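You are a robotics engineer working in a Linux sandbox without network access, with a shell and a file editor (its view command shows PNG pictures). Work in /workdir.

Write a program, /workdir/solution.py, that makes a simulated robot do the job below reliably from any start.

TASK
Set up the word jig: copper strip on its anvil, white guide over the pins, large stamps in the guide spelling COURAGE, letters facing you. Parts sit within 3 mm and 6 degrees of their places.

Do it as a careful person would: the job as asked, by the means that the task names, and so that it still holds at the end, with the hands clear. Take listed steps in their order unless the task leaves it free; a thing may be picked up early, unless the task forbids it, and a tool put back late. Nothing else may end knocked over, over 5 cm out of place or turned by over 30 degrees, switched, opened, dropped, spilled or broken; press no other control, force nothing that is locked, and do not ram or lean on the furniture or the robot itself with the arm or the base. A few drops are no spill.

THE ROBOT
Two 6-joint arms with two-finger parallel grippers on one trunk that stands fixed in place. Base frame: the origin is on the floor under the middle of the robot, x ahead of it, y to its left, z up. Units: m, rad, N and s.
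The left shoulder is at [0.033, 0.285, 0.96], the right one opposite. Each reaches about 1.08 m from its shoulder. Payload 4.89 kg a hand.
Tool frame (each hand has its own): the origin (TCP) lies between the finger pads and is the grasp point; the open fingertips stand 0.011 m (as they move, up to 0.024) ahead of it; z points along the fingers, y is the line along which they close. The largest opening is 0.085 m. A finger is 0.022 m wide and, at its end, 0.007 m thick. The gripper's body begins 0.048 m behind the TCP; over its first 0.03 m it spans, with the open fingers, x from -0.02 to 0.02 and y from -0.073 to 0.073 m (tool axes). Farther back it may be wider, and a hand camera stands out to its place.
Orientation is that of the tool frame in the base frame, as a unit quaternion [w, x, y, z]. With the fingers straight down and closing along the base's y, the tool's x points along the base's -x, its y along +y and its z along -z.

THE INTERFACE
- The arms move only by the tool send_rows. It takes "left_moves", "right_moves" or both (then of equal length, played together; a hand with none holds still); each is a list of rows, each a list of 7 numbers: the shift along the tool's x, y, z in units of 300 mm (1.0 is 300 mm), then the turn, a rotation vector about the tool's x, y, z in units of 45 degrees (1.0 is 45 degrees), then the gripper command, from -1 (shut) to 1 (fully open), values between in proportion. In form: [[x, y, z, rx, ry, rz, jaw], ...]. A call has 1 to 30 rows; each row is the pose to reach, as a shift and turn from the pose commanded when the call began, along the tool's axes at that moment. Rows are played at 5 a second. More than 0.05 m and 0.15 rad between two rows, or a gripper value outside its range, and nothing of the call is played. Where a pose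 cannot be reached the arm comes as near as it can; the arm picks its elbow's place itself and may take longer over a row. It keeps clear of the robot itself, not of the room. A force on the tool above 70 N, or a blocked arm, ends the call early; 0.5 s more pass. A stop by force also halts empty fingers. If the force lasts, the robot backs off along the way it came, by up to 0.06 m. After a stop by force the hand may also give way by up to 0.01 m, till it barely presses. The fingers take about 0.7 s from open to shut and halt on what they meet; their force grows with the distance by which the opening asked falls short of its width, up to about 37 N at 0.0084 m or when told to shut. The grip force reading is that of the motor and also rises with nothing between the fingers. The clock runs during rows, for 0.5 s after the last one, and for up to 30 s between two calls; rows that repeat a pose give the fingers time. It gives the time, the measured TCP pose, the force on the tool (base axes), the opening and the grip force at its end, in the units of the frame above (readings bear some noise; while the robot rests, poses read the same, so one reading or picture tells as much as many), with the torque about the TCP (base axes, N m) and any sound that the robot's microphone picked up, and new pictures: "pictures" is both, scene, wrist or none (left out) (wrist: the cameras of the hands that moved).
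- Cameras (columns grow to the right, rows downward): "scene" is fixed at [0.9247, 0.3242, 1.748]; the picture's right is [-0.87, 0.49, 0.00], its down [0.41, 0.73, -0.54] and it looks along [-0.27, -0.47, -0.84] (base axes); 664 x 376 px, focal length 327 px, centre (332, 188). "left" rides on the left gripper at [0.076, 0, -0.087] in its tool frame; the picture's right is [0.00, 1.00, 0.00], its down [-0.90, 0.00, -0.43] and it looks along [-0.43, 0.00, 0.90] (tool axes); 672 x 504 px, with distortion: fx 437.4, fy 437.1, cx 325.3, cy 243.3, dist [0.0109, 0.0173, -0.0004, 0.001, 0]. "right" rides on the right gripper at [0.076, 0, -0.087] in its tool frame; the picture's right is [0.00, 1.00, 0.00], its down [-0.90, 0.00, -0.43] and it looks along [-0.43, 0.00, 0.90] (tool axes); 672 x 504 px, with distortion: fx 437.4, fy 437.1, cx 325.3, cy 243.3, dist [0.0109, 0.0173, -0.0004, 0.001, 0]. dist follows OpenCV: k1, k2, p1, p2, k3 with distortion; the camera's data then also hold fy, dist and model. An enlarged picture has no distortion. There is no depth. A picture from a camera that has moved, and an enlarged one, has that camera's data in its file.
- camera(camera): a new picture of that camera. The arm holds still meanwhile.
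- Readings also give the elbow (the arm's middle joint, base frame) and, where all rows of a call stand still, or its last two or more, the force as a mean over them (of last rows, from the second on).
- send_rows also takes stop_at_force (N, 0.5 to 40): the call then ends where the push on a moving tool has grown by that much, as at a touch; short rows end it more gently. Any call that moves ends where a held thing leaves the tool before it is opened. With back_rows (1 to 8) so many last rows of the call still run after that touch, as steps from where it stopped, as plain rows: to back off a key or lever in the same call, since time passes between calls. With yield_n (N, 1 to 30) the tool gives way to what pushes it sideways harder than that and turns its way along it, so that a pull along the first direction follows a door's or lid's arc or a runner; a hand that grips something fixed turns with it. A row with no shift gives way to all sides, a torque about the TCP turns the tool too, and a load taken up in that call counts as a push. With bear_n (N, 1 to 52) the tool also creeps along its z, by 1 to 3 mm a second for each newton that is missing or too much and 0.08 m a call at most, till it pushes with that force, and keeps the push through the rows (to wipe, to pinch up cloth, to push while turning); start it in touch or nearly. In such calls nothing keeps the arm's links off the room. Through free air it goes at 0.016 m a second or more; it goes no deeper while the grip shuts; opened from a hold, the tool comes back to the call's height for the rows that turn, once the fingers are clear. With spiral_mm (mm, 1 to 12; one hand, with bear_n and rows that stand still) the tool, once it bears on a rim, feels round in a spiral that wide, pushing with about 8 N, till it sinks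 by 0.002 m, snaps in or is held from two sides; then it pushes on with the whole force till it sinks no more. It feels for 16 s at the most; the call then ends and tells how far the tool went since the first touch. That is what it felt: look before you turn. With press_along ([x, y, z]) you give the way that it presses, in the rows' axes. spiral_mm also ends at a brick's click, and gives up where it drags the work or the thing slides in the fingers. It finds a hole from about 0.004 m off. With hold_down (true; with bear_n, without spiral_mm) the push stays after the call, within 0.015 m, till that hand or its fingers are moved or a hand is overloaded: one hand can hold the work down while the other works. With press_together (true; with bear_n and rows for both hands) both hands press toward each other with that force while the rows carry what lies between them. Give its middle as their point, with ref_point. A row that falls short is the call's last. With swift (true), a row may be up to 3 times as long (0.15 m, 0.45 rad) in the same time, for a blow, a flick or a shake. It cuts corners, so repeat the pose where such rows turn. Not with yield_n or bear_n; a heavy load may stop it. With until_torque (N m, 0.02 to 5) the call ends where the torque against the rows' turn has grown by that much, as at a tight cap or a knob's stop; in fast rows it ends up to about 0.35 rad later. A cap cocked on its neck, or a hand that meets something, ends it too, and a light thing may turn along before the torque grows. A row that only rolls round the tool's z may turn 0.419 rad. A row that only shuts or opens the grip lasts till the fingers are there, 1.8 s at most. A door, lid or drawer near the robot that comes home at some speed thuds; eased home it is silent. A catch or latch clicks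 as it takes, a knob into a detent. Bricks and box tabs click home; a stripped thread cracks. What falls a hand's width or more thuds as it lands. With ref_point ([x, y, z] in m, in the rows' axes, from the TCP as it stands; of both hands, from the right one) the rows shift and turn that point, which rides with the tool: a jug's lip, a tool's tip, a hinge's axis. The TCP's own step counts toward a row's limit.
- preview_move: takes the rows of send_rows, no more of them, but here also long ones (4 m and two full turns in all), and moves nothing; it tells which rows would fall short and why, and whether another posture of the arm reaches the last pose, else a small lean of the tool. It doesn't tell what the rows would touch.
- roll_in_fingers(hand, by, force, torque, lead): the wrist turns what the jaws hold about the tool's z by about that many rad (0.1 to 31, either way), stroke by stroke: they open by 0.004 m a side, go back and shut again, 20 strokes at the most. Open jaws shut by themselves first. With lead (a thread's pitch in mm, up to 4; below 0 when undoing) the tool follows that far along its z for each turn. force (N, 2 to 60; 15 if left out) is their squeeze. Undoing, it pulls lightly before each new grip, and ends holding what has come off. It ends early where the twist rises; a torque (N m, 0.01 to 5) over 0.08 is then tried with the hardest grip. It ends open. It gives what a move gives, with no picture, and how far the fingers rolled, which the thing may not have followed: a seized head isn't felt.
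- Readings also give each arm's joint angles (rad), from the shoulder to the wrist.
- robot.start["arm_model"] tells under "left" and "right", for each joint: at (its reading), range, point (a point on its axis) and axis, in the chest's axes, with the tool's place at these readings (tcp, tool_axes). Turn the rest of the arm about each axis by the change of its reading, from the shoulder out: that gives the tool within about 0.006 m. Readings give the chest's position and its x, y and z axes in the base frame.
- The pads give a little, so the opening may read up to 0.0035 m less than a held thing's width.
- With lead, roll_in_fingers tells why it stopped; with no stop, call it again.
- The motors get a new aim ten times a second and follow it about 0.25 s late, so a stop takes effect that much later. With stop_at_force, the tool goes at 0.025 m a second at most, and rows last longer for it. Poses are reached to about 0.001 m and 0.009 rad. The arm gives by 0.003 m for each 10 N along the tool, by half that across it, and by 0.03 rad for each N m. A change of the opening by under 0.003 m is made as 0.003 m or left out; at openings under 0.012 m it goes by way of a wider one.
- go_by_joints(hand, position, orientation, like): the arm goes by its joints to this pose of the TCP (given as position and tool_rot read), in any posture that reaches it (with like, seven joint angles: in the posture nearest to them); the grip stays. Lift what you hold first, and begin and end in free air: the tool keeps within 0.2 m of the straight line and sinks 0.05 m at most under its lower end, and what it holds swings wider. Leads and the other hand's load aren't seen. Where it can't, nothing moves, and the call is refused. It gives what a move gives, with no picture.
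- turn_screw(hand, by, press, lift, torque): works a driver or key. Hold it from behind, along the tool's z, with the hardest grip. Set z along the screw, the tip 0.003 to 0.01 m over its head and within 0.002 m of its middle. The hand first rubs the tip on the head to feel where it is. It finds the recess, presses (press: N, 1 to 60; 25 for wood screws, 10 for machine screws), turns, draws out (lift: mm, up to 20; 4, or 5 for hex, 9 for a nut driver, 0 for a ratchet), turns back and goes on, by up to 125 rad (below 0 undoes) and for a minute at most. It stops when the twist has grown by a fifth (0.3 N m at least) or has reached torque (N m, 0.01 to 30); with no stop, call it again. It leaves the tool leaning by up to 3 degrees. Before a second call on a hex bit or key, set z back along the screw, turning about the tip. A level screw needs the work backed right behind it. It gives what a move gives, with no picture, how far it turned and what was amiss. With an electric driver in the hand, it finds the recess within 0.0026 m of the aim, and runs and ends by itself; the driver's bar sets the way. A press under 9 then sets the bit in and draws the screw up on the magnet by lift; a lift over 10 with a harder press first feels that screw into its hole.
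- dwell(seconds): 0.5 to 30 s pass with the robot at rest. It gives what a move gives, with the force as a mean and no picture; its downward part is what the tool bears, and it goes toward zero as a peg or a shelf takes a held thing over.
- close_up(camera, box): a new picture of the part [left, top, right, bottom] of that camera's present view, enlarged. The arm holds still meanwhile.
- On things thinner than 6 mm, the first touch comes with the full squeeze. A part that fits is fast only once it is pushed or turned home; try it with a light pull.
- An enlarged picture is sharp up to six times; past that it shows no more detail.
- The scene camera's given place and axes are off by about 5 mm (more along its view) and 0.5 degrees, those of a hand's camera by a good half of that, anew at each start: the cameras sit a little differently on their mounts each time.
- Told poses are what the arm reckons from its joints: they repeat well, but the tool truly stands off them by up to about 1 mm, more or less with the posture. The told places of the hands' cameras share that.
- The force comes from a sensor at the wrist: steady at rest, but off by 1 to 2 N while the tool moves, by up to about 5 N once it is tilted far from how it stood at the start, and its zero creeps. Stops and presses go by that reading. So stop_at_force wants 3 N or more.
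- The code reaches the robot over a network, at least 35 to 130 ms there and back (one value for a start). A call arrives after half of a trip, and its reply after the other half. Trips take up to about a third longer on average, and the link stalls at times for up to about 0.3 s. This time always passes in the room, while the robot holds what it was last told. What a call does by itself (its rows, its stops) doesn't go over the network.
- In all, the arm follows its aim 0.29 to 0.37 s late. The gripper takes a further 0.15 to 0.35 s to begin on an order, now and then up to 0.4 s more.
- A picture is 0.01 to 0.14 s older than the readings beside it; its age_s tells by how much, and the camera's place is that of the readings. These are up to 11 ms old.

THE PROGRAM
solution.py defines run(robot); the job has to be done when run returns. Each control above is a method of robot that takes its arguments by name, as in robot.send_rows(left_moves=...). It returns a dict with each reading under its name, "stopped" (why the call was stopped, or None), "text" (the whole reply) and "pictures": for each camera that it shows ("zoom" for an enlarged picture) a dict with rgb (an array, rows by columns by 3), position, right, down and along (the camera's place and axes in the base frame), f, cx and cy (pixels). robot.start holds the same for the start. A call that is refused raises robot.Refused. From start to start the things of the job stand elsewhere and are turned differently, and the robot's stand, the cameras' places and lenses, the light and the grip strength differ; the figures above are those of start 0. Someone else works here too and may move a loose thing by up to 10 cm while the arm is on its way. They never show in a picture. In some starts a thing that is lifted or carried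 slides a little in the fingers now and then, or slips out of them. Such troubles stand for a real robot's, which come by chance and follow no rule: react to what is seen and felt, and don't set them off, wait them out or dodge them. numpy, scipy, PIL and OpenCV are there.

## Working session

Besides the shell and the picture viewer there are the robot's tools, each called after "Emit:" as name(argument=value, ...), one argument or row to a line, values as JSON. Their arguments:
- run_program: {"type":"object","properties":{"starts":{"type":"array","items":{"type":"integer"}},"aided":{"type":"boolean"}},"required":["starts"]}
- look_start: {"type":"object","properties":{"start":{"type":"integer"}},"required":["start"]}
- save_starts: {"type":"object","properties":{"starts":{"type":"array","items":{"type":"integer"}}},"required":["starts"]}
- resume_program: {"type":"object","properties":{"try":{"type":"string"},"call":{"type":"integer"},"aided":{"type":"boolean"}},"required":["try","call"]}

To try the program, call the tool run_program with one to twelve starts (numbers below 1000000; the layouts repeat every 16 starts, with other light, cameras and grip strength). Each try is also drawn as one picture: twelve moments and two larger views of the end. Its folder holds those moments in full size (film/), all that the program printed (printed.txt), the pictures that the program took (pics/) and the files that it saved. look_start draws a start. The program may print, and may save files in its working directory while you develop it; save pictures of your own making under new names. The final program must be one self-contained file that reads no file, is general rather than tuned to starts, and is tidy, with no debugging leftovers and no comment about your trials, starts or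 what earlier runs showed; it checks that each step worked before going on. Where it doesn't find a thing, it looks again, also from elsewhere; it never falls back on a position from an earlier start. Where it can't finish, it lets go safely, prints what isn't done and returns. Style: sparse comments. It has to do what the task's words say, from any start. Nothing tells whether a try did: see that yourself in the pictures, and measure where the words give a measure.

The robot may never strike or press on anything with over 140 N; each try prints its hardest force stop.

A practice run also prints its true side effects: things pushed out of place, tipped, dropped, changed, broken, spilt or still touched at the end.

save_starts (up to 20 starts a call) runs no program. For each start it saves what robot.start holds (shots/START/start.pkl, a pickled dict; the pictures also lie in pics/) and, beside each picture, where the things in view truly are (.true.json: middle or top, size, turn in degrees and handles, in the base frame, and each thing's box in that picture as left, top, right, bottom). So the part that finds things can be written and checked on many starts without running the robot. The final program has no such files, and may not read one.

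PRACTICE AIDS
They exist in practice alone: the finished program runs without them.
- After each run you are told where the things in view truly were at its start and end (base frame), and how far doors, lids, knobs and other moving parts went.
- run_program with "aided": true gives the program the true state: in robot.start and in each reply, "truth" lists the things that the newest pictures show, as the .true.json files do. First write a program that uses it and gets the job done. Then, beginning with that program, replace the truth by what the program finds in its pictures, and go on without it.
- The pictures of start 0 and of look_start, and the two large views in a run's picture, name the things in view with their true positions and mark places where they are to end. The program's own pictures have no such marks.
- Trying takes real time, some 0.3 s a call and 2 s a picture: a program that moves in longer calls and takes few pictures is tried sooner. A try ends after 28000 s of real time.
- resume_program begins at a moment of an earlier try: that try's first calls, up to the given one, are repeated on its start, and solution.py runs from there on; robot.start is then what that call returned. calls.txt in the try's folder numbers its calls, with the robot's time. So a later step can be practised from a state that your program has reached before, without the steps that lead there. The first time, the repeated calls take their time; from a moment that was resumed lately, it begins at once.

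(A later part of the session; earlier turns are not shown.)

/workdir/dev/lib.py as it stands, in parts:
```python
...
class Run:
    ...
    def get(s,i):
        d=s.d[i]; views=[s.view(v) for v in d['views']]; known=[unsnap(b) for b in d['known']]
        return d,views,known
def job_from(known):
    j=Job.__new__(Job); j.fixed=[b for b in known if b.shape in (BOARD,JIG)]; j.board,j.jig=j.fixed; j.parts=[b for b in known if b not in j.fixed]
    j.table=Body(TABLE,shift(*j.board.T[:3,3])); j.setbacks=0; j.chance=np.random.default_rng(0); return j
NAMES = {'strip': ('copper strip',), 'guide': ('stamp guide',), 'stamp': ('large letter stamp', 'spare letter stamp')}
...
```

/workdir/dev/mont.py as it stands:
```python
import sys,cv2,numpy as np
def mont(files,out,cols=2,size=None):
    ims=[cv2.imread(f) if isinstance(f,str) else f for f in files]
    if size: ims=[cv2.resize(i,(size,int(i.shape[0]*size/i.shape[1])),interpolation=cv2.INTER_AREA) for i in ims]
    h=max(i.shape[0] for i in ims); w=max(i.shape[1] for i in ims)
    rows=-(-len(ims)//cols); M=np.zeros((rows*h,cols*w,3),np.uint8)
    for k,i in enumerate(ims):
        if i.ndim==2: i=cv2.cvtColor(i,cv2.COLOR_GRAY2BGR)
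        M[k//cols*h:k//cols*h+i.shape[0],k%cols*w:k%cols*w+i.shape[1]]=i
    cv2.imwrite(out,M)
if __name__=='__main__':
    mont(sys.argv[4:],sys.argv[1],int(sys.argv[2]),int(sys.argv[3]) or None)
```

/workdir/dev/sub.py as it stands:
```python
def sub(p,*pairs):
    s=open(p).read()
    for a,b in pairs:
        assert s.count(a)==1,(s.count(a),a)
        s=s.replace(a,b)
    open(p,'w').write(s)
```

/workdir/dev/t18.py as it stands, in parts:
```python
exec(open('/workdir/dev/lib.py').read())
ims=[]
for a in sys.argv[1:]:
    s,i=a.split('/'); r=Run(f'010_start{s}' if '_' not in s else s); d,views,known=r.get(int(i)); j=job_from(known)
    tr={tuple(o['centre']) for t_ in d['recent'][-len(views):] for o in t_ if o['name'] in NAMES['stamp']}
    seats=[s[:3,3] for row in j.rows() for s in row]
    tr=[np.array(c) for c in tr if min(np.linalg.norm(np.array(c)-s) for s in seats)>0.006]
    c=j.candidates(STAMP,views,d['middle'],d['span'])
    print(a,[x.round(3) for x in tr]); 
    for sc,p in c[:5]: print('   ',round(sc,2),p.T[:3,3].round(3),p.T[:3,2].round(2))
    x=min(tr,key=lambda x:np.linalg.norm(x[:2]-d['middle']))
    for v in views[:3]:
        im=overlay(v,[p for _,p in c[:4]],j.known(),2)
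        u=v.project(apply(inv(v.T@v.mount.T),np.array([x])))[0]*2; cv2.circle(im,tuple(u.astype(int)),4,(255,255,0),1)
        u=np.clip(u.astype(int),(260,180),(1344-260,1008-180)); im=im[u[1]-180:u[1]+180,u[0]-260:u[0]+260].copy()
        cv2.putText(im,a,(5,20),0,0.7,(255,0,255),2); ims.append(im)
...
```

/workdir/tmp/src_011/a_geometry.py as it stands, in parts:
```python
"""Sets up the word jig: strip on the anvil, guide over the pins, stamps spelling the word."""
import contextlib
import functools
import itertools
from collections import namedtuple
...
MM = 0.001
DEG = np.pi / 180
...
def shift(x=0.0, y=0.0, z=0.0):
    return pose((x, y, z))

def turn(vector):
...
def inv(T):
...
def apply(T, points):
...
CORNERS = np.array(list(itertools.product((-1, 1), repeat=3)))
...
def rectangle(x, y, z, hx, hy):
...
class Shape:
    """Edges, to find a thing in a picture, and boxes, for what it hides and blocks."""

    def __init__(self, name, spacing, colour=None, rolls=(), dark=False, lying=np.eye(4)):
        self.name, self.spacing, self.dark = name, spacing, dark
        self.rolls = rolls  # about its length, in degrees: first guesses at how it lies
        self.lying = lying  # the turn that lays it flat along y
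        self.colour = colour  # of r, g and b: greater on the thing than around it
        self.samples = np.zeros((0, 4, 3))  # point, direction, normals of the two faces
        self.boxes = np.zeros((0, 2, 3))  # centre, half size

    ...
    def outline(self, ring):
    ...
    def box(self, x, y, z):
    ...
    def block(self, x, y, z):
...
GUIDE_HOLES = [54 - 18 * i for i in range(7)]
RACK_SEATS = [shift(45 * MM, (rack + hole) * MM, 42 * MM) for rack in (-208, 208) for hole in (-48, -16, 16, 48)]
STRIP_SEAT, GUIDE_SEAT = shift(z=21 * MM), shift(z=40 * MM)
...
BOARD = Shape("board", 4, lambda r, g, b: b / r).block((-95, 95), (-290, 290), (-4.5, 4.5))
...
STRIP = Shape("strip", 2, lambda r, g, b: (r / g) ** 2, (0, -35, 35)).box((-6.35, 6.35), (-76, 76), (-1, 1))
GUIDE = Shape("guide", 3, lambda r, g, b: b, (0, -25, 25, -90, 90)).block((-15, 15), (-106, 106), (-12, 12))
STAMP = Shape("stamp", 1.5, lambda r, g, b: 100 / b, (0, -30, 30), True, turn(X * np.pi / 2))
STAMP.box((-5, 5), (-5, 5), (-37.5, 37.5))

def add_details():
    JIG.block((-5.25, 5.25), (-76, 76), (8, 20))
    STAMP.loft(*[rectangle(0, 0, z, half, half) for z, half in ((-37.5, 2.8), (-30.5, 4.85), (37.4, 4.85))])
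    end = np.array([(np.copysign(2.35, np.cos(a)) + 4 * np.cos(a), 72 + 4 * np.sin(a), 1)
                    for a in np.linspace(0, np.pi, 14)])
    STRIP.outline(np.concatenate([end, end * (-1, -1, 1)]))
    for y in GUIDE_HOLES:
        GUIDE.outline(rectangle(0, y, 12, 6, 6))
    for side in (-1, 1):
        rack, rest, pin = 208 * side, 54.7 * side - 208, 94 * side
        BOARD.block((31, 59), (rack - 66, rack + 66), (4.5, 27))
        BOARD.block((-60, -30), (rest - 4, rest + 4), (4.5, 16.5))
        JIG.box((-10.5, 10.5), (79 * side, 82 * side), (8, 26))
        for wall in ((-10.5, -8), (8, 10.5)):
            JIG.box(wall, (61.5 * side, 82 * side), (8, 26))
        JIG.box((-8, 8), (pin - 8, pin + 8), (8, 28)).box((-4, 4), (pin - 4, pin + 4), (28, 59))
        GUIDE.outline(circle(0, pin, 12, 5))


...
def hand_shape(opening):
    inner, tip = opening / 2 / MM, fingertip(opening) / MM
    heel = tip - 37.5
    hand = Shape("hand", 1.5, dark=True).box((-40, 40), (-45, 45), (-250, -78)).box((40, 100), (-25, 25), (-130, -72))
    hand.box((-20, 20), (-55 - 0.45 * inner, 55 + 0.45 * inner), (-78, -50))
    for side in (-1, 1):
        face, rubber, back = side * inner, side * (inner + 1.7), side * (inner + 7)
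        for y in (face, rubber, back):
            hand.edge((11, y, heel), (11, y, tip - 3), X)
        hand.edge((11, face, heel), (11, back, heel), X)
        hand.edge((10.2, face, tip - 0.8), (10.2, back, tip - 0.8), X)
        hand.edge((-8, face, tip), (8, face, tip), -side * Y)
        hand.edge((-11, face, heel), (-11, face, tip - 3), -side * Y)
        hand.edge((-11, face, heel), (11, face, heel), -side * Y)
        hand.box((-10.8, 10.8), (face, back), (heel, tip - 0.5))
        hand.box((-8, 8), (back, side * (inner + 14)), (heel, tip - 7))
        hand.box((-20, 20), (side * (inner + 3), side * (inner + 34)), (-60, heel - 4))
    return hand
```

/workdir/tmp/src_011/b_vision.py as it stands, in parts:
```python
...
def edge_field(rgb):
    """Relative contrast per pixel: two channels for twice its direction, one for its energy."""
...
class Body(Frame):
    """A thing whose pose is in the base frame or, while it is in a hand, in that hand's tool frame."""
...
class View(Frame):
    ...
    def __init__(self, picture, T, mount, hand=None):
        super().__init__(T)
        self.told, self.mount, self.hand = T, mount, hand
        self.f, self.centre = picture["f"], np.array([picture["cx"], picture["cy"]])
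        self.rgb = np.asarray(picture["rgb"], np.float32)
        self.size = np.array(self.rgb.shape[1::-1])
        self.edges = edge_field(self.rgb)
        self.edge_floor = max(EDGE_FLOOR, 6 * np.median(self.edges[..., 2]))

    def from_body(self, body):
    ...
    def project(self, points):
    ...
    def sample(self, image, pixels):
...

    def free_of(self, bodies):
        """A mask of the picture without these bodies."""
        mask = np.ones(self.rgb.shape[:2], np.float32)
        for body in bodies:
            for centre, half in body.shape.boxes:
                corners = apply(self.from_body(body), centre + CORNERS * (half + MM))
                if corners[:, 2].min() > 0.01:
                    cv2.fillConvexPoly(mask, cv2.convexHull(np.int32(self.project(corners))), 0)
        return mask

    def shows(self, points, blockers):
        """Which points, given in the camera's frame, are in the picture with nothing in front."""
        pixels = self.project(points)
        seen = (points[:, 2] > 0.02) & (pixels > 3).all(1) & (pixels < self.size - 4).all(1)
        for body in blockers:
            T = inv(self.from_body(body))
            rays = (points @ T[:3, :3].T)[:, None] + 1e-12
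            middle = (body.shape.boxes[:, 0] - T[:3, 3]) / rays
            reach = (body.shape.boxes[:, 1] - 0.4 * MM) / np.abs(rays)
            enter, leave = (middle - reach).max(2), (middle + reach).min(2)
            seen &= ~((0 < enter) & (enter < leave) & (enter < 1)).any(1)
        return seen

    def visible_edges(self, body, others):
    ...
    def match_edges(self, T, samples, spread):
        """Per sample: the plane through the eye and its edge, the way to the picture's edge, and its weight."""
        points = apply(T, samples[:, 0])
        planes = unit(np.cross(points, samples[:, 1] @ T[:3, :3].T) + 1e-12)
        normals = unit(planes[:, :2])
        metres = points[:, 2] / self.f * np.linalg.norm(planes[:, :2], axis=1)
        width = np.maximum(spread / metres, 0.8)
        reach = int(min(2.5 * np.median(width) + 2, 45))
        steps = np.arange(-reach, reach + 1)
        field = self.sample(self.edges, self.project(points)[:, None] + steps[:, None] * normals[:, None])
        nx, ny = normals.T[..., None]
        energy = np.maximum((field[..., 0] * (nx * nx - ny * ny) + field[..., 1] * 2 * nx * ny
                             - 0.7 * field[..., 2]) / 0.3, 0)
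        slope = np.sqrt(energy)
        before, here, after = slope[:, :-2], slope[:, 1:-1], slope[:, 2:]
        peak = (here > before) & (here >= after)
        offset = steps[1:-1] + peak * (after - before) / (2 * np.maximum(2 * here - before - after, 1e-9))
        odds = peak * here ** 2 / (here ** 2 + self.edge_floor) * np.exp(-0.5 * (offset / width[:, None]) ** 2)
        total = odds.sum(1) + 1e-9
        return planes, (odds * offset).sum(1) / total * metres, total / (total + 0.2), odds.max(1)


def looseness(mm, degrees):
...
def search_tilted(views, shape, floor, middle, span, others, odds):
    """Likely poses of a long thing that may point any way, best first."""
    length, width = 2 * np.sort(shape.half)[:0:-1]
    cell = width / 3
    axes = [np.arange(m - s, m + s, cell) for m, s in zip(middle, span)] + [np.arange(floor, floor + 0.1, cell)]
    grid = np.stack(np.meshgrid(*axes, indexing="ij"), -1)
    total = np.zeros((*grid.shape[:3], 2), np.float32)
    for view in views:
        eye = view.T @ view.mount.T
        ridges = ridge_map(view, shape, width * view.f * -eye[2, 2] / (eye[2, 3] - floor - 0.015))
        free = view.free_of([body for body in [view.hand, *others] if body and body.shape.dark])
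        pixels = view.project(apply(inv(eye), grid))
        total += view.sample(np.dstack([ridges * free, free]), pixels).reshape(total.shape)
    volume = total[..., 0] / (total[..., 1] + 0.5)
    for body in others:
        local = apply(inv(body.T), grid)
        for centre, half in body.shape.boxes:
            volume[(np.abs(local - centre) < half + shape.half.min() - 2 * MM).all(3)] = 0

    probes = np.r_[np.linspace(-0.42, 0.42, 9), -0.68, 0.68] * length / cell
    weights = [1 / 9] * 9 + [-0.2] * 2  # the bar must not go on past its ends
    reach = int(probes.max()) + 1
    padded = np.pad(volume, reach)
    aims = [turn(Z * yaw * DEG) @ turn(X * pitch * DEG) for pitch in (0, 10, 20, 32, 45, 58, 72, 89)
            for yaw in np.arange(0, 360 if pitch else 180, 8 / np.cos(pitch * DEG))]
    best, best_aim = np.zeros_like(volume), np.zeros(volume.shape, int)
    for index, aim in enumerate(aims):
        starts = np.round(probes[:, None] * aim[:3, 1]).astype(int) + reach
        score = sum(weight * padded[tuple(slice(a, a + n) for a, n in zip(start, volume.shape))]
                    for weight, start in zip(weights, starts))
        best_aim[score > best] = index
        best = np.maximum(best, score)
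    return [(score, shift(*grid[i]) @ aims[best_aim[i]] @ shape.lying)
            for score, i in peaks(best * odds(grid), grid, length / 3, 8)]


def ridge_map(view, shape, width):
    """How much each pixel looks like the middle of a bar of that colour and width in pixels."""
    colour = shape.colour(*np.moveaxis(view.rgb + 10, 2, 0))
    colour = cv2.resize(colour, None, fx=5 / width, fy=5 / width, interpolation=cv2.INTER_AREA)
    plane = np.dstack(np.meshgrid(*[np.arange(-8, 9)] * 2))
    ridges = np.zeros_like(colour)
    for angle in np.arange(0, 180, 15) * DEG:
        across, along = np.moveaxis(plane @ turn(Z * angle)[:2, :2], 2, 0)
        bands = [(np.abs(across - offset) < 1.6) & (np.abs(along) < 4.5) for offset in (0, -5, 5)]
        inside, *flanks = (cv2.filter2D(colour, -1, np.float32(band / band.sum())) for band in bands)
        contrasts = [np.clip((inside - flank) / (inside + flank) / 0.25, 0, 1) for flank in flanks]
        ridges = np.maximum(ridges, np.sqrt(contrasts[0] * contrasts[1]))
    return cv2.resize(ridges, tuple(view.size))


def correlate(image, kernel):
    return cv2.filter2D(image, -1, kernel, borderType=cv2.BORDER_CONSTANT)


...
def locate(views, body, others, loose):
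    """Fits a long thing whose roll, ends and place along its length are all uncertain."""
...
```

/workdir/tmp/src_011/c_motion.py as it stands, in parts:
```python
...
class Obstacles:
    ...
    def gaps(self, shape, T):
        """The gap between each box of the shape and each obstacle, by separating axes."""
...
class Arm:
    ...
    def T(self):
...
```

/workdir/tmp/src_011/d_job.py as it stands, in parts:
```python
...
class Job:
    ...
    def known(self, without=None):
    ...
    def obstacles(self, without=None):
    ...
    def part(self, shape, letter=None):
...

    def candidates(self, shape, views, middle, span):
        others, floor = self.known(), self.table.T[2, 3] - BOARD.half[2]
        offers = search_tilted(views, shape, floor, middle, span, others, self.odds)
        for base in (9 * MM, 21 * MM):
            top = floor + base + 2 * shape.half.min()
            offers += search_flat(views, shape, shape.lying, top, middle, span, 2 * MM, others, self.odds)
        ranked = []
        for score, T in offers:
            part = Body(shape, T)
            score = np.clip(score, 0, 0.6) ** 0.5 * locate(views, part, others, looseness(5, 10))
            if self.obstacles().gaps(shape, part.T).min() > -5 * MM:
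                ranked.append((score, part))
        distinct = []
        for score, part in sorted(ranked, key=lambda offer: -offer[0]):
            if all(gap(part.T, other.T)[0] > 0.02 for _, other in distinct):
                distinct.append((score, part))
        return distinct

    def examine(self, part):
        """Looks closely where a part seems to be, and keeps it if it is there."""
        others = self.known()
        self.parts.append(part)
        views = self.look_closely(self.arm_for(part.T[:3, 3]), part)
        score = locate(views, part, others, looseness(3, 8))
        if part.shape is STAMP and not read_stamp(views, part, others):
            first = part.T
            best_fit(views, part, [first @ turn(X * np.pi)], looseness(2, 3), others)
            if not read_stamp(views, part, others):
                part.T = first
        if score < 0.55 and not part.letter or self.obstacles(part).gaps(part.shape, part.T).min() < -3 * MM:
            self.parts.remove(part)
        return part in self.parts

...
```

View /workdir/tmp/m.png

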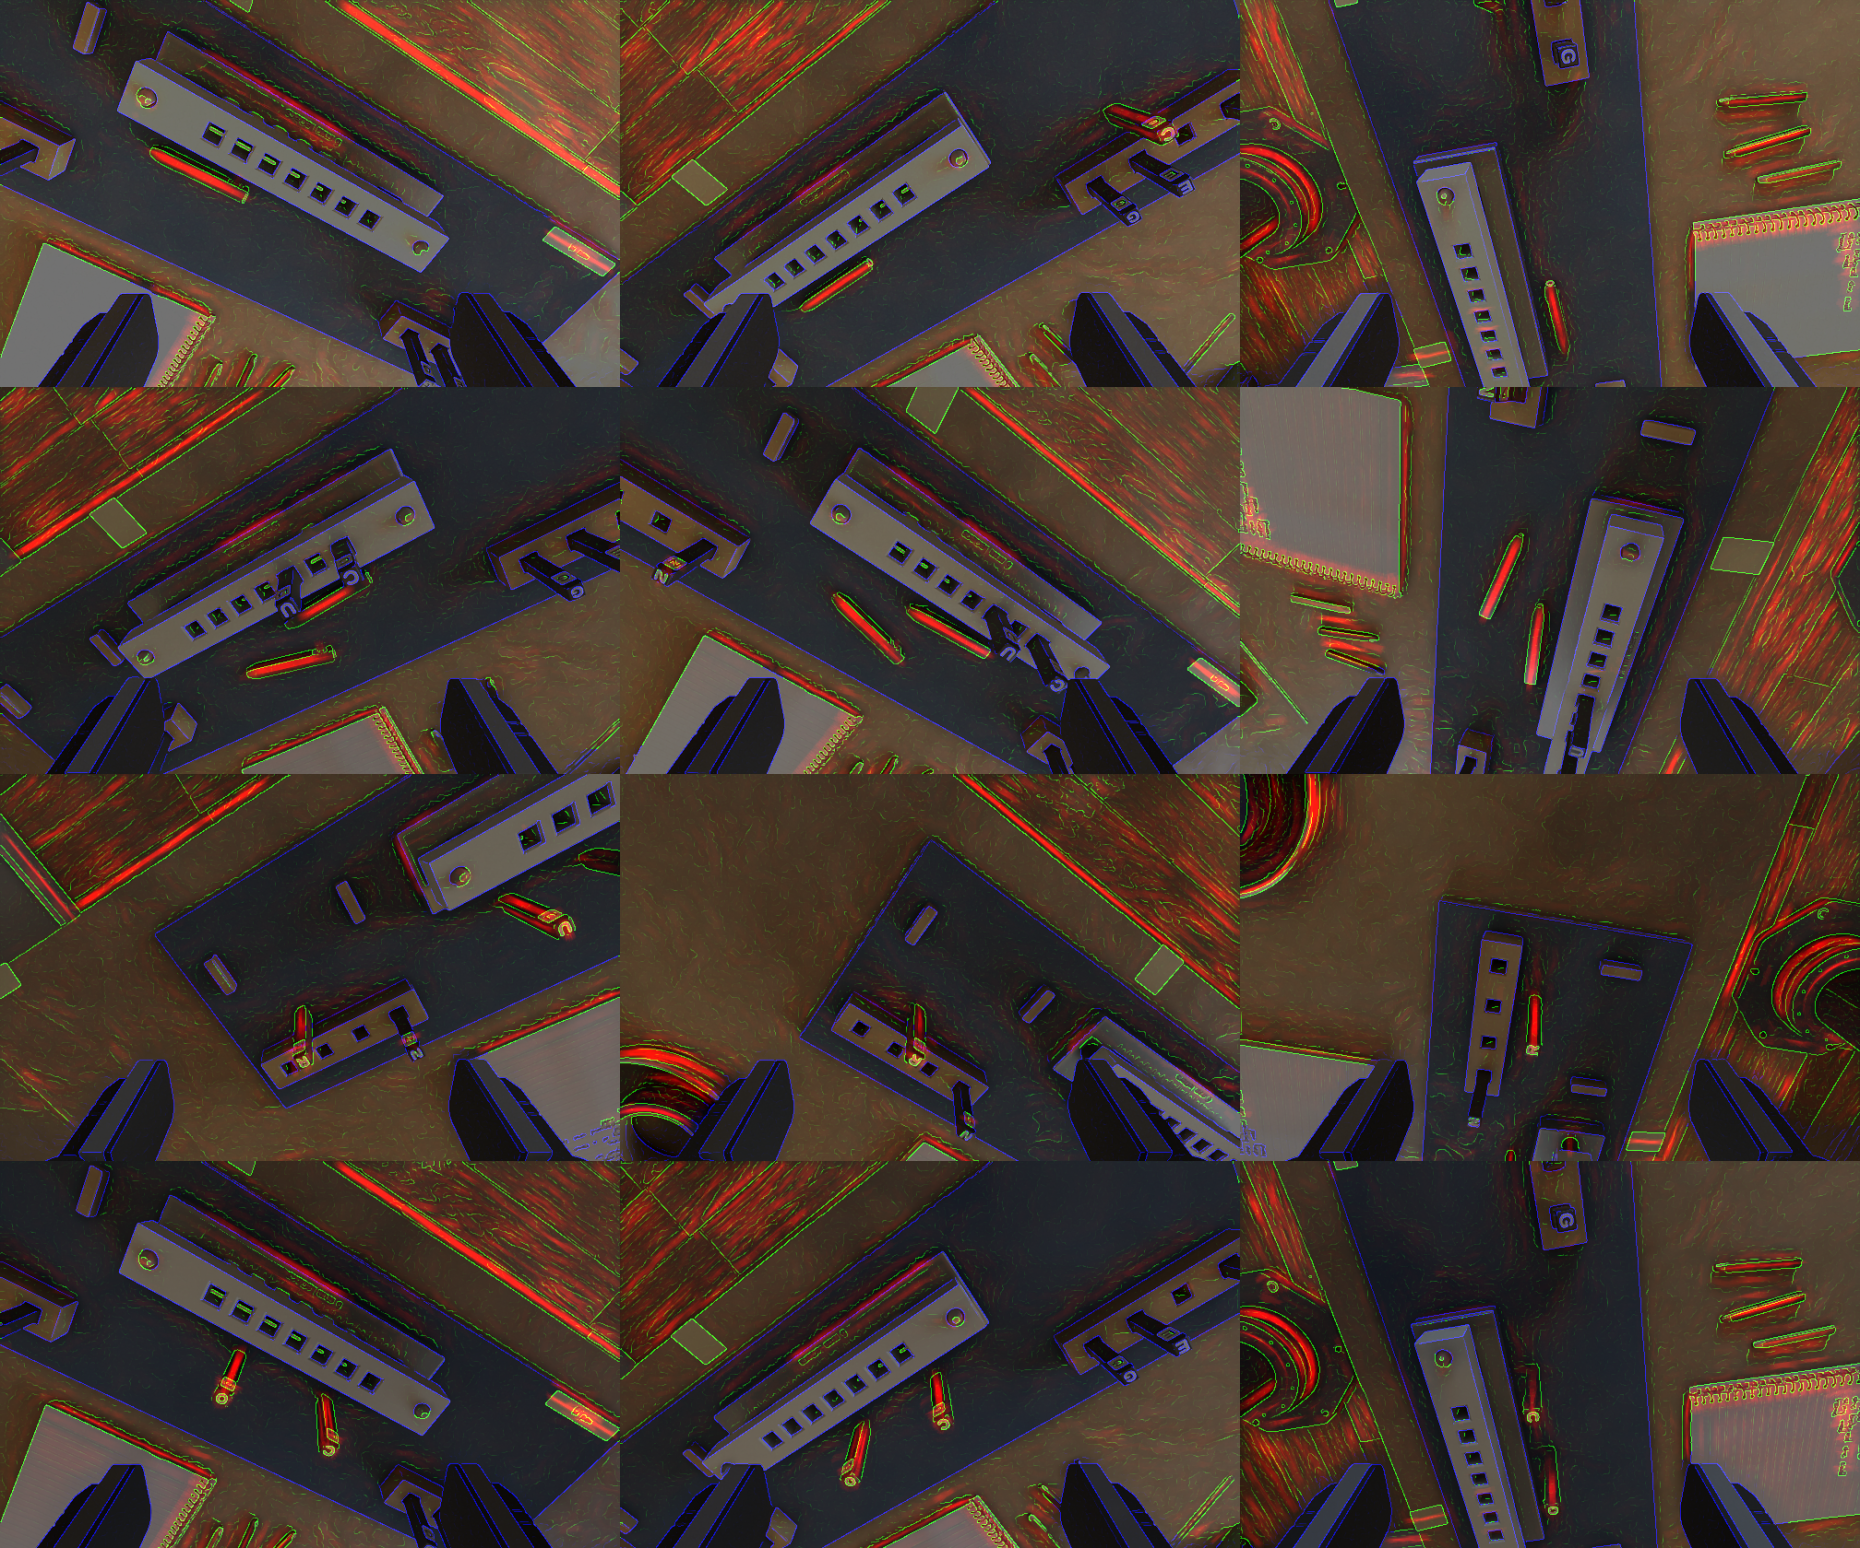

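```bash
cd /workdir && python - <<'E'
exec(open('dev/sub.py').read())
sub('src/a_geometry.py',
("import contextlib\n","import contextlib\nimport copy\n"),
("""def __init__(self, name, spacing, colour=None, rolls=(), dark=False, lying=np.eye(4)):
        self.name, self.spacing, self.dark = name, spacing, dark""","""def __init__(self, name, spacing, colour=None, rolls=(), lying=np.eye(4)):
        self.name, self.spacing = name, spacing"""),
("""Shape("stamp", 1.5, lambda r, g, b: 100 / b, (0, -30, 30), True, turn(X * np.pi / 2))
STAMP.box(""","""Shape("stamp", 1.5, None, (0, -30, 30), turn(X * np.pi / 2)).box("""),
("""Shape("hand", 1.5, dark=True)""","""Shape("hand", 1.5)"""),
("""        BOARD.block((-60, -30),""","""        for hole in RACK_HOLES:
            BOARD.outline(rectangle(45, rack + hole, 27, 6, 6))
        BOARD.block((-60, -30),"""),
("""RACK_SEATS = [shift(45 * MM, (rack + hole) * MM, 42 * MM) for rack in (-208, 208) for hole in (-48, -16, 16, 48)]""",
"""RACK_HOLES = (-48, -16, 16, 48)
RACK_SEATS = [shift(45 * MM, (rack + hole) * MM, 42 * MM) for rack in (-208, 208) for hole in RACK_HOLES]"""))
s=open('src/b_vision.py').read()
a=s.index("    def free_of(self"); b=s.index("    def shows(self")
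s=s[:a]+'''    def beside_hand(self):
        mask = np.ones(self.rgb.shape[:2], np.float32)
        for centre, half in self.hand.shape.boxes:
            corners = apply(self.from_body(self.hand), centre + CORNERS * (half + MM))
            if corners[:, 2].min() > 0.01:
                cv2.fillConvexPoly(mask, cv2.convexHull(np.int32(self.project(corners))), 0)
        return mask

    def without(self, bodies):
        """A copy in which the edges that these bodies account for don't count."""
        counts = np.ones(self.rgb.shape[:2], np.float32)
        for body in bodies:
            samples = self.visible_edges(body, bodies)
            if len(samples):
                along = np.outer((-0.7, 0.7), samples[:, 1] * body.shape.spacing * MM).reshape(2, -1, 3)
                ends = apply(self.from_body(body), samples[:, 0] + along).swapaxes(0, 1)
                thickness = int(2.6 * MM * self.f / np.median(ends[..., 2])) + 1
                cv2.polylines(counts, np.int32(np.rint(self.project(ends))), False, 0, thickness)
        other = copy.copy(self)
        other.edges = np.dstack([self.edges[..., :3], counts])
        return other

'''+s[b:]
a=s.index("def ridge_map("); b=s.index("def correlate(")
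s=s[:a]+'''def ridge_map(view, width):
    """How much each pixel looks like the middle between two sharp edges that many pixels apart."""
    a, b, energy, counts = np.moveaxis(view.edges, 2, 0)
    heading, slope = np.arctan2(b, a) / 2, np.sqrt(energy)
    pixels, normals = np.dstack(np.meshgrid(*map(np.arange, view.size))), np.dstack([np.cos(heading), np.sin(heading)])
    beside = {step: view.sample(slope, pixels + step * normals) for step in (-3, -1, 1, 3)}
    sharpness = np.maximum(slope - (beside[-3] + beside[3]) / 2, 0) ** 2
    lines = (slope >= beside[-1]) * (slope > beside[1]) * counts * sharpness / (sharpness + view.edge_floor)
    plane = np.dstack(np.meshgrid(*[np.arange(-int(1.2 * width), int(1.2 * width) + 1)] * 2)) / width
    ridges = np.zeros_like(lines)
    for angle in np.arange(0, 180, 15) * DEG:
        across, along = np.moveaxis(plane @ turn(Z * angle)[:2, :2], 2, 0)
        parallel = np.float32(lines * np.clip((np.cos(2 * (heading - angle)) - 0.7) / 0.2, 0, 1))
        flanks = [correlate(parallel, np.float32((np.abs(across - offset) < 0.25) & (np.abs(along) < 0.8)))
                  for offset in (-0.55, 0.55)]
        ridges = np.maximum(ridges, np.clip(np.minimum(*flanks) / (1.6 * width), 0, 1))
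    return ridges


'''+s[b:]
open('src/b_vision.py','w').write(s)
sub('src/b_vision.py',
("        self.edges = edge_field(self.rgb)\n","        self.edges = np.dstack([edge_field(self.rgb), np.ones(self.rgb.shape[:2], np.float32)])\n"),
("odds = peak * here ** 2 / (here ** 2 + self.edge_floor) * np.exp(-0.5 * (offset / width[:, None]) ** 2)",
 "strength = peak * field[:, 1:-1, 3] * here ** 2 / (here ** 2 + self.edge_floor)\n        odds = strength * np.exp(-0.5 * (offset / width[:, None]) ** 2)"),
("""    total = np.zeros((*grid.shape[:3], 2), np.float32)
    for view in views:
        eye = view.T @ view.mount.T
        ridges = ridge_map(view, shape, width * view.f * -eye[2, 2] / (eye[2, 3] - floor - 0.015))
        free = view.free_of([body for body in [view.hand, *others] if body and body.shape.dark])
        pixels = view.project(apply(inv(eye), grid))
        total += view.sample(np.dstack([ridges * free, free]), pixels).reshape(total.shape)
    volume = total[..., 0] / (total[..., 1] + 0.5)
""","""    sums = np.zeros((*grid.shape[:3], 3), np.float32)
    for view in views:
        eye = view.T @ view.mount.T
        ridges = ridge_map(view, width * view.f * -eye[2, 2] / (eye[2, 3] - floor - 0.015))
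        powers = ridges[..., None] ** np.float32([0, 1, 2]) * view.beside_hand()[..., None]
        sums += view.sample(powers, view.project(apply(inv(eye), grid))).reshape(sums.shape)
    count, total, squares = np.moveaxis(sums, 3, 0)
    volume = np.sqrt(np.maximum(total ** 2 - squares, 0) / (count * (count - 1) + 1))  # pairs of views must agree
"""))
sub('src/d_job.py',
("""        offers = search_tilted(views, shape, floor, middle, span, others, self.odds)
        for base in (9 * MM, 21 * MM):
""","""        views = self.for_finding(shape, views, others)
        offers = search_tilted(views, shape, floor, middle, span, others, self.odds)
        for base in (9 * MM, 21 * MM) if shape.colour else ():
"""),
("""    def candidates(self""","""    @staticmethod
    def for_finding(shape, views, others):
        return views if shape is STRIP else [view.without(others) for view in views]

    def candidates(self"""),
("score = locate(views, part, others, looseness(3, 8))","score = locate(self.for_finding(part.shape, views, others), part, others, looseness(3, 8))"))
E
time OMP_NUM_THREADS=1 python dev/t16.py v
```

```text
multiprocessing.pool.RemoteTraceback: 
"""
Traceback (most recent call last):
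  File "/workdir/dev/t16.py", line 9, in case
    c=j.candidates(STAMP,views,d['middle'],d['span'])
  File "/workdir/src/d_job.py", line 259, in candidates
    views = self.for_finding(shape, views, others)
  File "/workdir/src/d_job.py", line 255, in for_finding
    return views if shape is STRIP else [view.without(others) for view in views]
                                         ~~~~~~~~~~~~^^^^^^^^
  File "/workdir/src/b_vision.py", line 70, in without
    cv2.polylines(counts, np.int32(np.rint(self.project(ends))), False, 0, thickness)
    ~~~~~~~~~~~~~^^^^^^^^^^^^^^^^^^^^^^^^^^^^^^^^^^^^^^^^^^^^^^^^^^^^^^^^^^^^^^^^^^^^
cv2.error: OpenCV(4.12.0) /io/opencv/modules/imgproc/src/drawing.cpp:2458: error: (-215:Assertion failed) p.checkVector(2, CV_32S) >= 0 in function 'polylines'

"""

The above exception was the direct cause of the following exception:

Traceback (most recent call last):
  File "/workdir/dev/t16.py", line 17, in <module>
    with Pool(2) as P: res=P.map(case,cases,1)
                           ~~~~~^^^^^^^^^^^^^^
cv2.error: OpenCV(4.12.0) /io/opencv/modules/imgproc/src/drawing.cpp:2458: error: (-215:Assertion failed) p.checkVector(2, CV_32S) >= 0 in function 'polylines'


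real	0m3.847s
user	0m5.942s
sys	0m0.848s
```

```bash
cd /workdir && python - <<'E'
exec(open('dev/sub.py').read())
sub('src/b_vision.py',("""                along = np.outer((-0.7, 0.7), samples[:, 1] * body.shape.spacing * MM).reshape(2, -1, 3)
                ends = apply(self.from_body(body), samples[:, 0] + along).swapaxes(0, 1)
""","""                along = samples[:, 1] * 0.7 * body.shape.spacing * MM
                ends = apply(self.from_body(body), np.stack([samples[:, 0] - along, samples[:, 0] + along], 1))
"""))
E
time OMP_NUM_THREADS=1 python dev/t16.py v
```

```text
17/26 6s true 0.47^ | false 0.21(169, -52, -14) | near 
17/29 5s true 0.43^ 0.44^ | false 0.22(168, -33, -13) | near 
17/32 5s true 0.36^ | false 0.15(153, -332, 57) | near 0.09
17/35 5s true 0.39^ 0.00^ | false 0.21(167, -48, -12) | near 
17/38 5s true 0.43 0.43 0.00 | false 0.26(169, -50, -13) | near 
17/41 5s true 0.41 0.42 0.00 | false  | near 0.19
17/42 13s true 0.46 0.48 0.00^ 0.42 0.00 0.00^ | false  | near 
19/26 6s true 0.50^ | false 0.27(168, -100, -13) | near 
19/34 6s true 0.52 0.54 | false  | near 
19/37 6s true 0.53 0.54 0.44 | false  | near 
19/40 6s true 0.30 0.53 0.44 0.42 | false  | near 
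19/41 5s true  | false 0.27(73, 60, 67) | near 
19/42 13s true 0.19 0.50 0.48 0.38 | false  | near 
22/22 6s true  | false 0.25(-100, 7, -11) | near 
22/25 6s true  | false 0.19(168, -53, -16) | near 
22/33 6s true 0.51 0.53 | false  | near 0.31
22/36 5s true 0.50 0.51 0.54 | false  | near 0.31
22/39 5s true 0.50 0.50 0.43^ | false  | near 0.30
22/42 5s true 0.49 0.49 0.54 0.00 | false 0.21(41, -57, 26) | near 0.31
22/43 12s true 0.47 0.44 0.49 0.46 0.00 | false  | near 0.20
30/21 6s true 0.47^ | false 0.23(172, -23, -11) | near 
30/24 6s true 0.43^ 0.43^ | false 0.17(144, -78, 13) | near 
30/32 6s true 0.51 0.48 0.00^ | false 0.16(36, 85, 30) | near 
30/35 5s true 0.54 0.47 0.39 | false 0.22(44, -13, 17) | near 
30/38 5s true 0.54 0.48 0.41 | false 0.20(44, -16, 16) | near 
30/41 5s true 0.47 0.44 0.41 | false  | near 0.23
31/21 6s true  | false 0.23(155, -60, 3) | near 
31/24 6s true 0.53 | false 0.19(150, -32, 9) | near 0.18
31/33 6s true 0.00 0.00^ | false 0.25(126, -85, 30) | near 
31/36 6s true 0.54 0.00^ 0.56 | false 0.25(47, -29, 35) | near 0.26
31/39 5s true 0.53 0.00^ 0.55 | false  | near 0.26
31/42 5s true 0.54 0.00^ 0.56 | false 0.23(60, -65, 25) | near 
31/43 12s true 0.52 0.38 0.00^ 0.56 0.57 0.46 | false  | near 
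n 82 first 67 top3 67 missed 15
real	1m53.187s
user	3m31.932s
sys	0m1.805s
```

```bash
cd /workdir && python - <<'E'
exec(open('dev/sub.py').read())
sub('dev/t18.py',("x=min(tr,key=lambda x:np.linalg.norm(x[:2]-d['middle']))","miss=[x for x in tr if all(np.linalg.norm(p.T[:3,3]-x)>0.012 for _,p in c)] or tr\n    x=min(miss,key=lambda x:np.linalg.norm(x[:2]-d['middle'])); print('  miss',((x-j.jig.T[:3,3])/MM).round())"),
("print(a,[x.round(3) for x in tr]); ","print(a)"),("for sc,p in c[:5]: print('   ',round(sc,2),p.T[:3,3].round(3),p.T[:3,2].round(2))","pass"))
E
OMP_NUM_THREADS=1 python dev/t18.py 17/35 17/38 22/42 30/32 31/33
```

```text
17/35
  miss [ 49. -58.  30.]
17/38
  miss [ 36. -80.  -2.]
22/42
  miss [37. 33. -3.]
30/32
  miss [ 51. -35.  28.]
31/33
  miss [34. -1. 28.]
```

View /workdir/tmp/m.png

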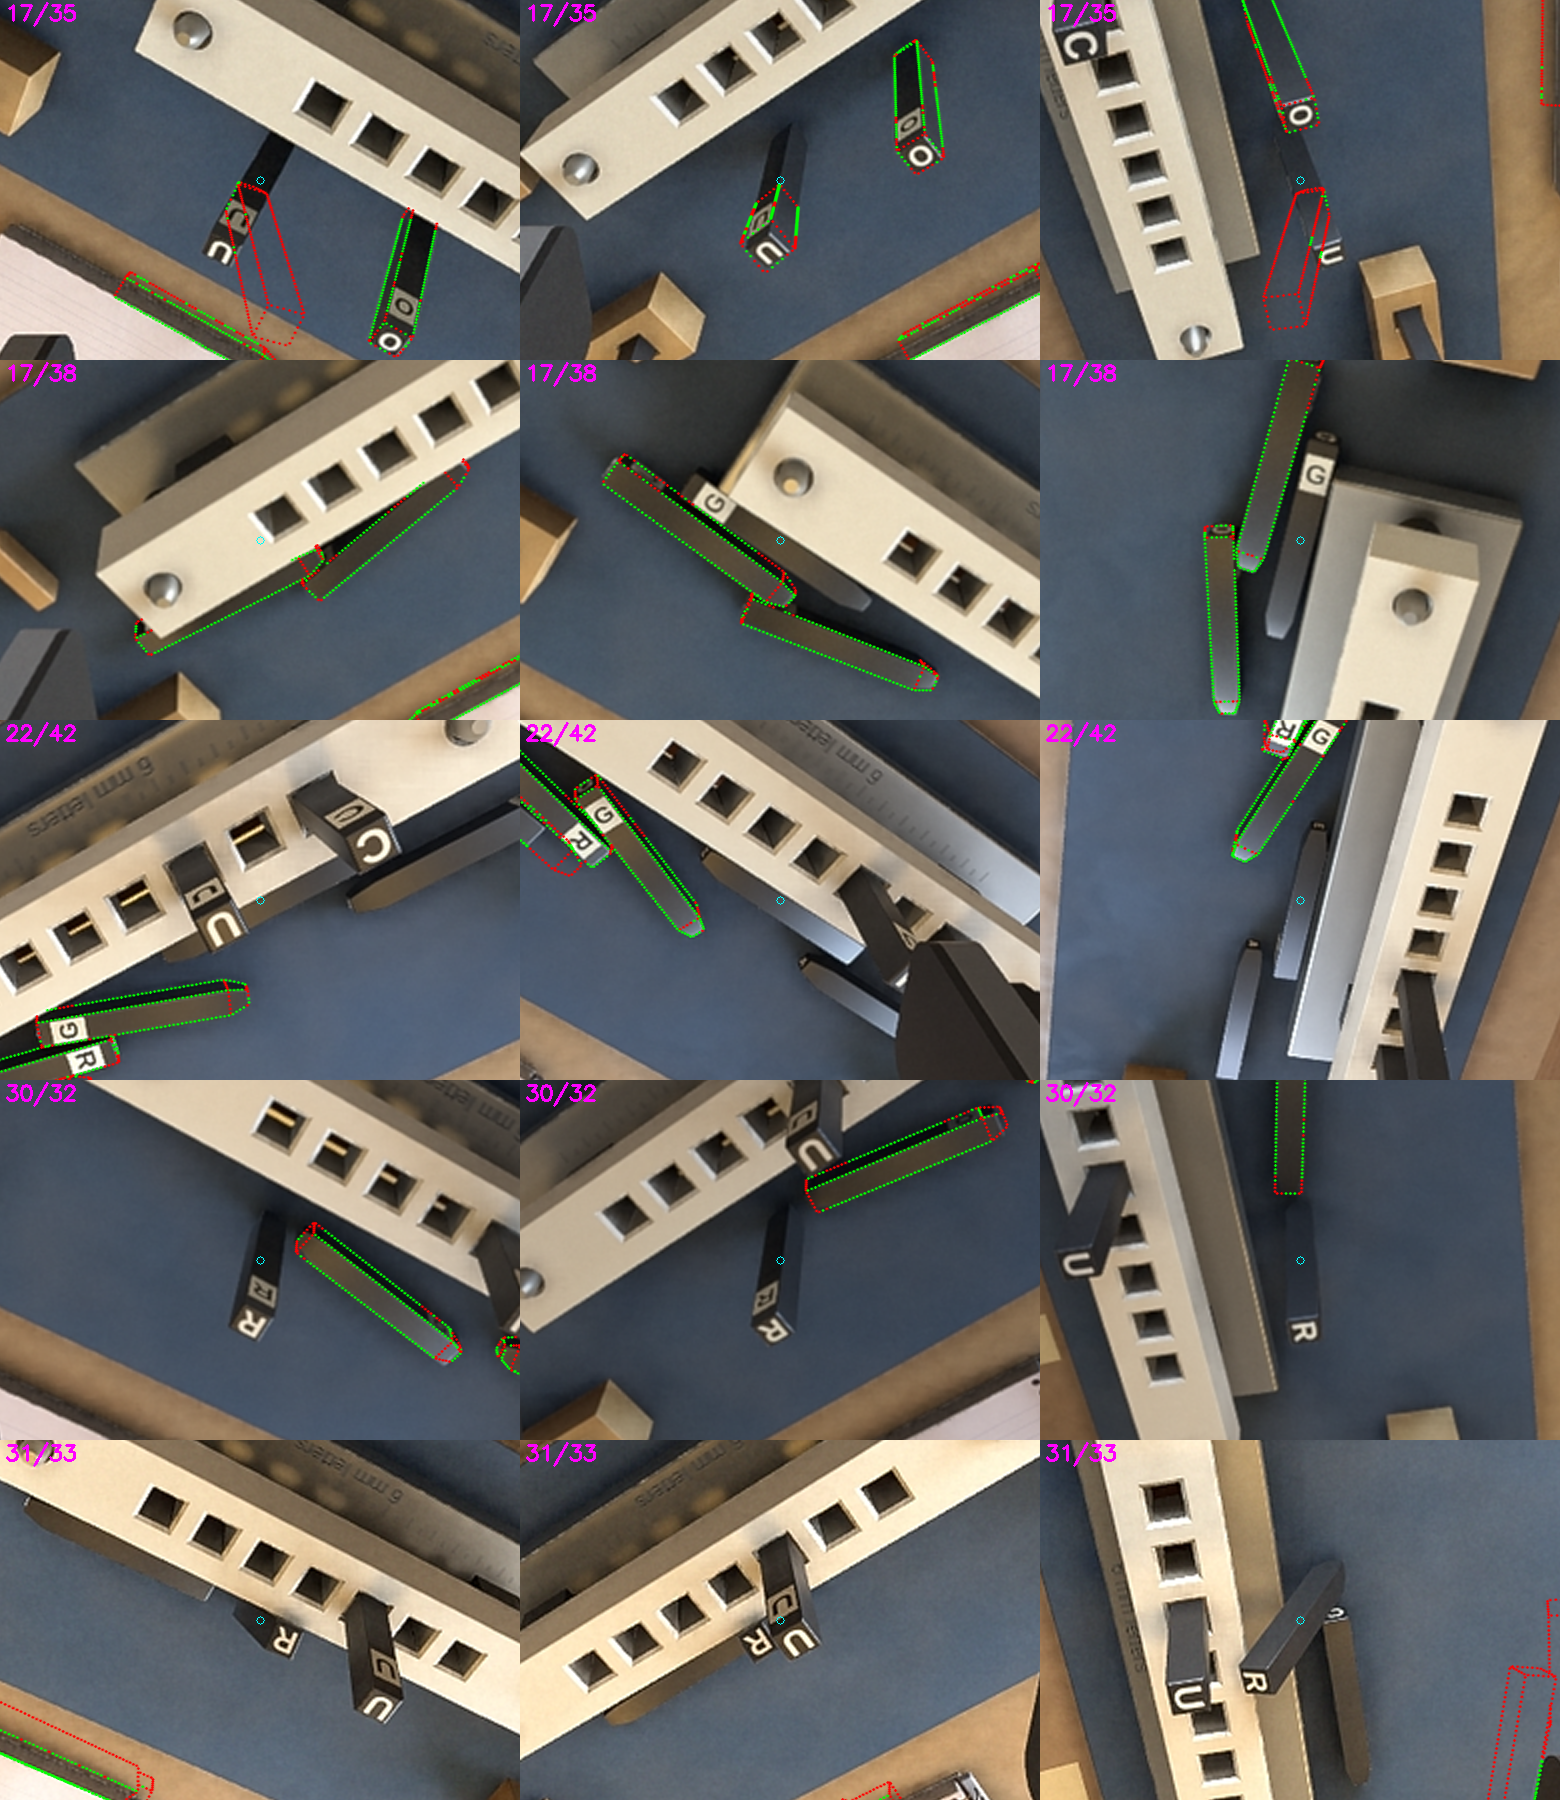

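```bash
cd /workdir && python - <<'E'
exec(open('dev/sub.py').read())
sub('src/b_vision.py',
("""    for body in others:
        local = apply(inv(body.T), grid)
        for centre, half in body.shape.boxes:
            volume[(np.abs(local - centre) < half + shape.half.min() - 2 * MM).all(3)] = 0
""","""    room = grid[..., 2] - floor
    for body in others:
        local = apply(inv(body.T), grid)
        for centre, half in body.shape.boxes:
            room = np.minimum(room, (np.abs(local - centre) - half).max(3))
    volume[room < shape.half.min() - 3 * MM] = 0
"""),
("""    probes = np.r_[np.linspace(-0.42, 0.42, 9), -0.68, 0.68] * length / cell
    weights = [1 / 9] * 9 + [-0.2] * 2  # the bar must not go on past its ends
    reach = int(probes.max()) + 1
    padded = np.pad(volume, reach)
""","""    probes = np.r_[np.linspace(-0.42, 0.42, 9), -0.68, 0.68] * length / cell
    reach = int(probes.max()) + 1
    padded, resting = np.pad(volume, reach), np.pad(room < width / 2 + 1.5 * cell, reach)
"""),
("""        score = sum(weight * padded[tuple(slice(a, a + n) for a, n in zip(start, volume.shape))]
                    for weight, start in zip(weights, starts))
""","""        *along, before, after = [tuple(slice(a, a + n) for a, n in zip(start, volume.shape)) for start in starts]
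        score = sum(padded[at] for at in along) / len(along) - 0.2 * (padded[before] + padded[after])
        score *= resting[along[0]] | resting[along[4]]
"""),
("length / 3, 8)]","length / 4, 10)]"))
E
time OMP_NUM_THREADS=1 python dev/t16.py v | grep -E "0\.00|^n"; cat dev/reach.py | head -30
```

```text
17/35 7s true 0.38^ 0.00^ | false 0.22(166, -99, -12) | near 
17/38 6s true 0.43 0.43 0.00 | false  | near 
17/41 6s true 0.41 0.42 0.00 | false  | near 
17/42 15s true 0.46 0.48 0.00^ 0.42 0.00 0.00^ | false  | near 
22/42 6s true 0.49 0.49 0.54 0.00 | false  | near 
22/43 14s true 0.47 0.44 0.49 0.47 0.00 | false  | near 0.20
31/33 7s true 0.00 0.00^ | false 0.19(-102, -25, -2) | near 
31/36 7s true 0.54 0.00^ 0.56 | false  | near 0.26
31/39 6s true 0.53 0.00^ 0.55 | false  | near 0.30 0.18
31/42 6s true 0.54 0.00^ 0.56 | false 0.24(60, -65, 25) | near 
31/43 14s true 0.52 0.00 0.00^ 0.56 0.57 0.46 | false  | near 
n 82 first 67 top3 67 missed 15
import sys; sys.path.insert(0,'dev')
from base import *
st=pickle.load(open('shots/8/start.pkl','rb'))
for side,sg in (('right',-1),('left',1)):
    K=Kin(st,side); q0=K.at
    print(side)
    T={'right':[(0.795,0.134,0.955),(0.795,0.134,0.99),(0.88,-0.092,0.925),(0.88,-0.092,0.97),(0.795,0.1,0.96),(0.645,0.05,0.9),(0.795,0.1,0.855),(0.895,-0.05,0.84),(0.895,-0.05,0.87)],
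       'left':[(0.795,-0.101,0.955),(0.795,-0.101,0.99),(0.88,0.11,0.925),(0.88,0.11,0.97),(0.895,0.05,0.84),(0.895,0.05,0.87),(0.895,0.107,0.84)]}[side]
    for p in T:
        o=[]
        for lean in (0,10,15,20,25,30,35):
            R=Rx(-sg*np.radians(lean))@Rz(-sg*np.pi/2)@DOWN
            q=K.ik(np.array([0.6,sg*0.1,0.95]),R,q0); q=K.ik(np.array(p),R,q)
            o.append('  -  ' if q is None else '%.2f '%q[2])
        print(p,o,np.round(R[:,0],2),np.round(R[:,2],2),None if q is None else q.round(2))
real	2m16.844s
user	4m19.122s
sys	0m1.958s
```

```bash
cd /workdir && cat > dev/t20.py <<'E'
exec(open('/workdir/dev/lib.py').read())
for a in sys.argv[1:]:
    s,i=a.split('/'); r=Run(f'010_start{s}' if '_' not in s else s); d,views,known=r.get(int(i)); j=job_from(known)
    tr={tuple(o['centre']) for t_ in d['recent'][-len(views):] for o in t_ if o['name'] in NAMES['stamp']}
    others=j.known(); vs=j.for_finding(STAMP,views,others); floor=j.table.T[2,3]-BOARD.half[2]
    print(a)
    for sc,T in search_tilted(vs,STAMP,floor,d['middle'],d['span'],others,j.odds):
        p=Body(STAMP,T); f=locate(vs,p,others,looseness(5,10)); e=lambda T:min(np.linalg.norm(T[:3,3]-x) for x in tr)/MM
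        print(f' {sc:.2f}',((T-j.jig.T)[:3,3]/MM).round(),T[:3,2].round(2),f'e{e(T):.0f} -> {f:.2f} e{e(p.T):.0f}',p.T[:3,2].round(2), round(j.obstacles().gaps(STAMP,p.T).min()/MM,1))
E
OMP_NUM_THREADS=1 python dev/t20.py 17/35 17/42 31/43
```

```text
17/35
 0.51 [ 51. -58.  30.] [ 0.   -0.02 -1.  ] e1 -> 0.60 e16 [-0.02 -0.    1.  ] -16.2
 0.44 [51. -1. 30.] [ 0.   -0.02 -1.  ] e3 -> 0.58 e1 [-0.01  0.    1.  ] 0.3
 0.24 [164. -84.  -7.] [ 0.16  0.97 -0.17] e116 -> 0.46 e110 [ 0.02  1.   -0.  ] -1.8
 0.23 [ 61. -58.  13.] [ 0.71  0.01 -0.71] e20 -> 0.17 e26 [-0.74 -0.03  0.67] -11.6
 0.23 [51. -8. -0.] [ 0.   -0.31 -0.95] e31 -> 0.58 e1 [-0.01  0.    1.  ] 0.2
 0.23 [167. -61. -10.] [ 0.16  0.97 -0.17] e125 -> 0.43 e127 [-0.03 -1.    0.  ] -1.8
 0.22 [171. -34. -14.] [ 0. -1.  0.] e131 -> 0.43 e127 [-0.03 -1.    0.01] -2.0
 0.22 [ 47. -58.  -0.] [-0.3   0.06 -0.95] e30 -> 0.60 e16 [-0.02 -0.    1.  ] -16.2
 0.21 [ 51. -31.  10.] [-0.04 -0.94 -0.34] e34 -> 0.17 e36 [-0.07  0.88  0.47] -8.0
 0.21 [154.   9.  16.] [ 0.38 -0.37 -0.85] e107 -> 0.25 e112 [-0.44  0.3   0.84] -4.6
17/42
 0.73 [ 50. -84.  -0.] [ 0. -1.  0.] e14 -> 0.62 e2 [-0.09 -1.    0.  ] -0.1
 0.68 [  50. -104.   -0.] [0.07 1.   0.  ] e3 -> 0.62 e2 [-0.09 -1.    0.  ] -0.1
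 0.64 [ 57. -40.  -0.] [ 0.14 -0.99  0.  ] e2 -> 0.60 e1 [ 0.19 -0.98 -0.  ] -0.5
 0.64 [  7. 180.  -0.] [ 1.   -0.03  0.  ] e2 -> 0.54 e3 [-1.   -0.02  0.01] -2.5
 0.63 [ 50. -67.  10.] [-0.04 -0.94 -0.34] e22 -> 0.59 e2 [ 0.1   0.99 -0.03] -1.0
 0.57 [  47. -124.    3.] [ 0.16  0.97 -0.17] e21 -> 0.62 e2 [-0.09 -1.    0.  ] -0.1
 0.56 [ 40. -84.  26.] [ 0.46 -0.26 -0.85] e29 -> 0.28 e11 [-0.24  0.72  0.65] -13.7
 0.54 [ 50. -47.  16.] [ 0.15  0.83 -0.53] e21 -> 0.44 e9 [ 0.02  0.94 -0.35] -4.2
 0.53 [ 27. 183.  -0.] [0.99 0.1  0.  ] e20 -> 0.55 e3 [-1.   -0.02  0.01] -2.6
 0.50 [ 50. -24.  10.] [ 0.28 -0.9  -0.34] e21 -> 0.60 e1 [ 0.19 -0.98 -0.01] -0.5
31/43
 0.78 [ 50. 153.   3.] [ 0.02  0.98 -0.17] e5 -> 0.67 e1 [-0.01 -1.    0.  ] -0.7
 0.73 [ 33. 167.   3.] [ 0.   -0.98 -0.17] e6 -> 0.74 e1 [ 0.08  1.   -0.01] -0.6
 0.70 [ 73. -43.  -0.] [ 0. -1.  0.] e3 -> 0.72 e1 [-0.03 -1.   -0.01] -0.2
 0.63 [ 60. 117.   3.] [-0.04 -0.98 -0.17] e6 -> 0.60 e1 [-0.05 -1.   -0.01] -0.7
 0.61 [ 60. -57.   3.] [ 0.02  0.98 -0.17] e14 -> 0.41 e13 [ 0.04  1.   -0.05] -5.0
 0.60 [ 27. 177.  23.] [ 0.37  0.38 -0.85] e28 -> 0.45 e21 [-0.33 -0.58  0.74] -24.4
 0.59 [ 50. 133.   3.] [ 0.02  0.98 -0.17] e20 -> 0.67 e1 [-0.   -1.    0.01] -0.6
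 0.58 [ 73. -23.   3.] [ 0.   -0.98 -0.17] e19 -> 0.72 e1 [-0.03 -1.   -0.01] -0.2
 0.58 [ 33. 187.   6.] [ 0.   -0.94 -0.34] e20 -> 0.74 e1 [ 0.08  1.   -0.01] -0.6
 0.57 [ 50. 177.   3.] [-0.04 -0.98 -0.17] e19 -> 0.67 e1 [-0. -1.  0.] -0.7
```

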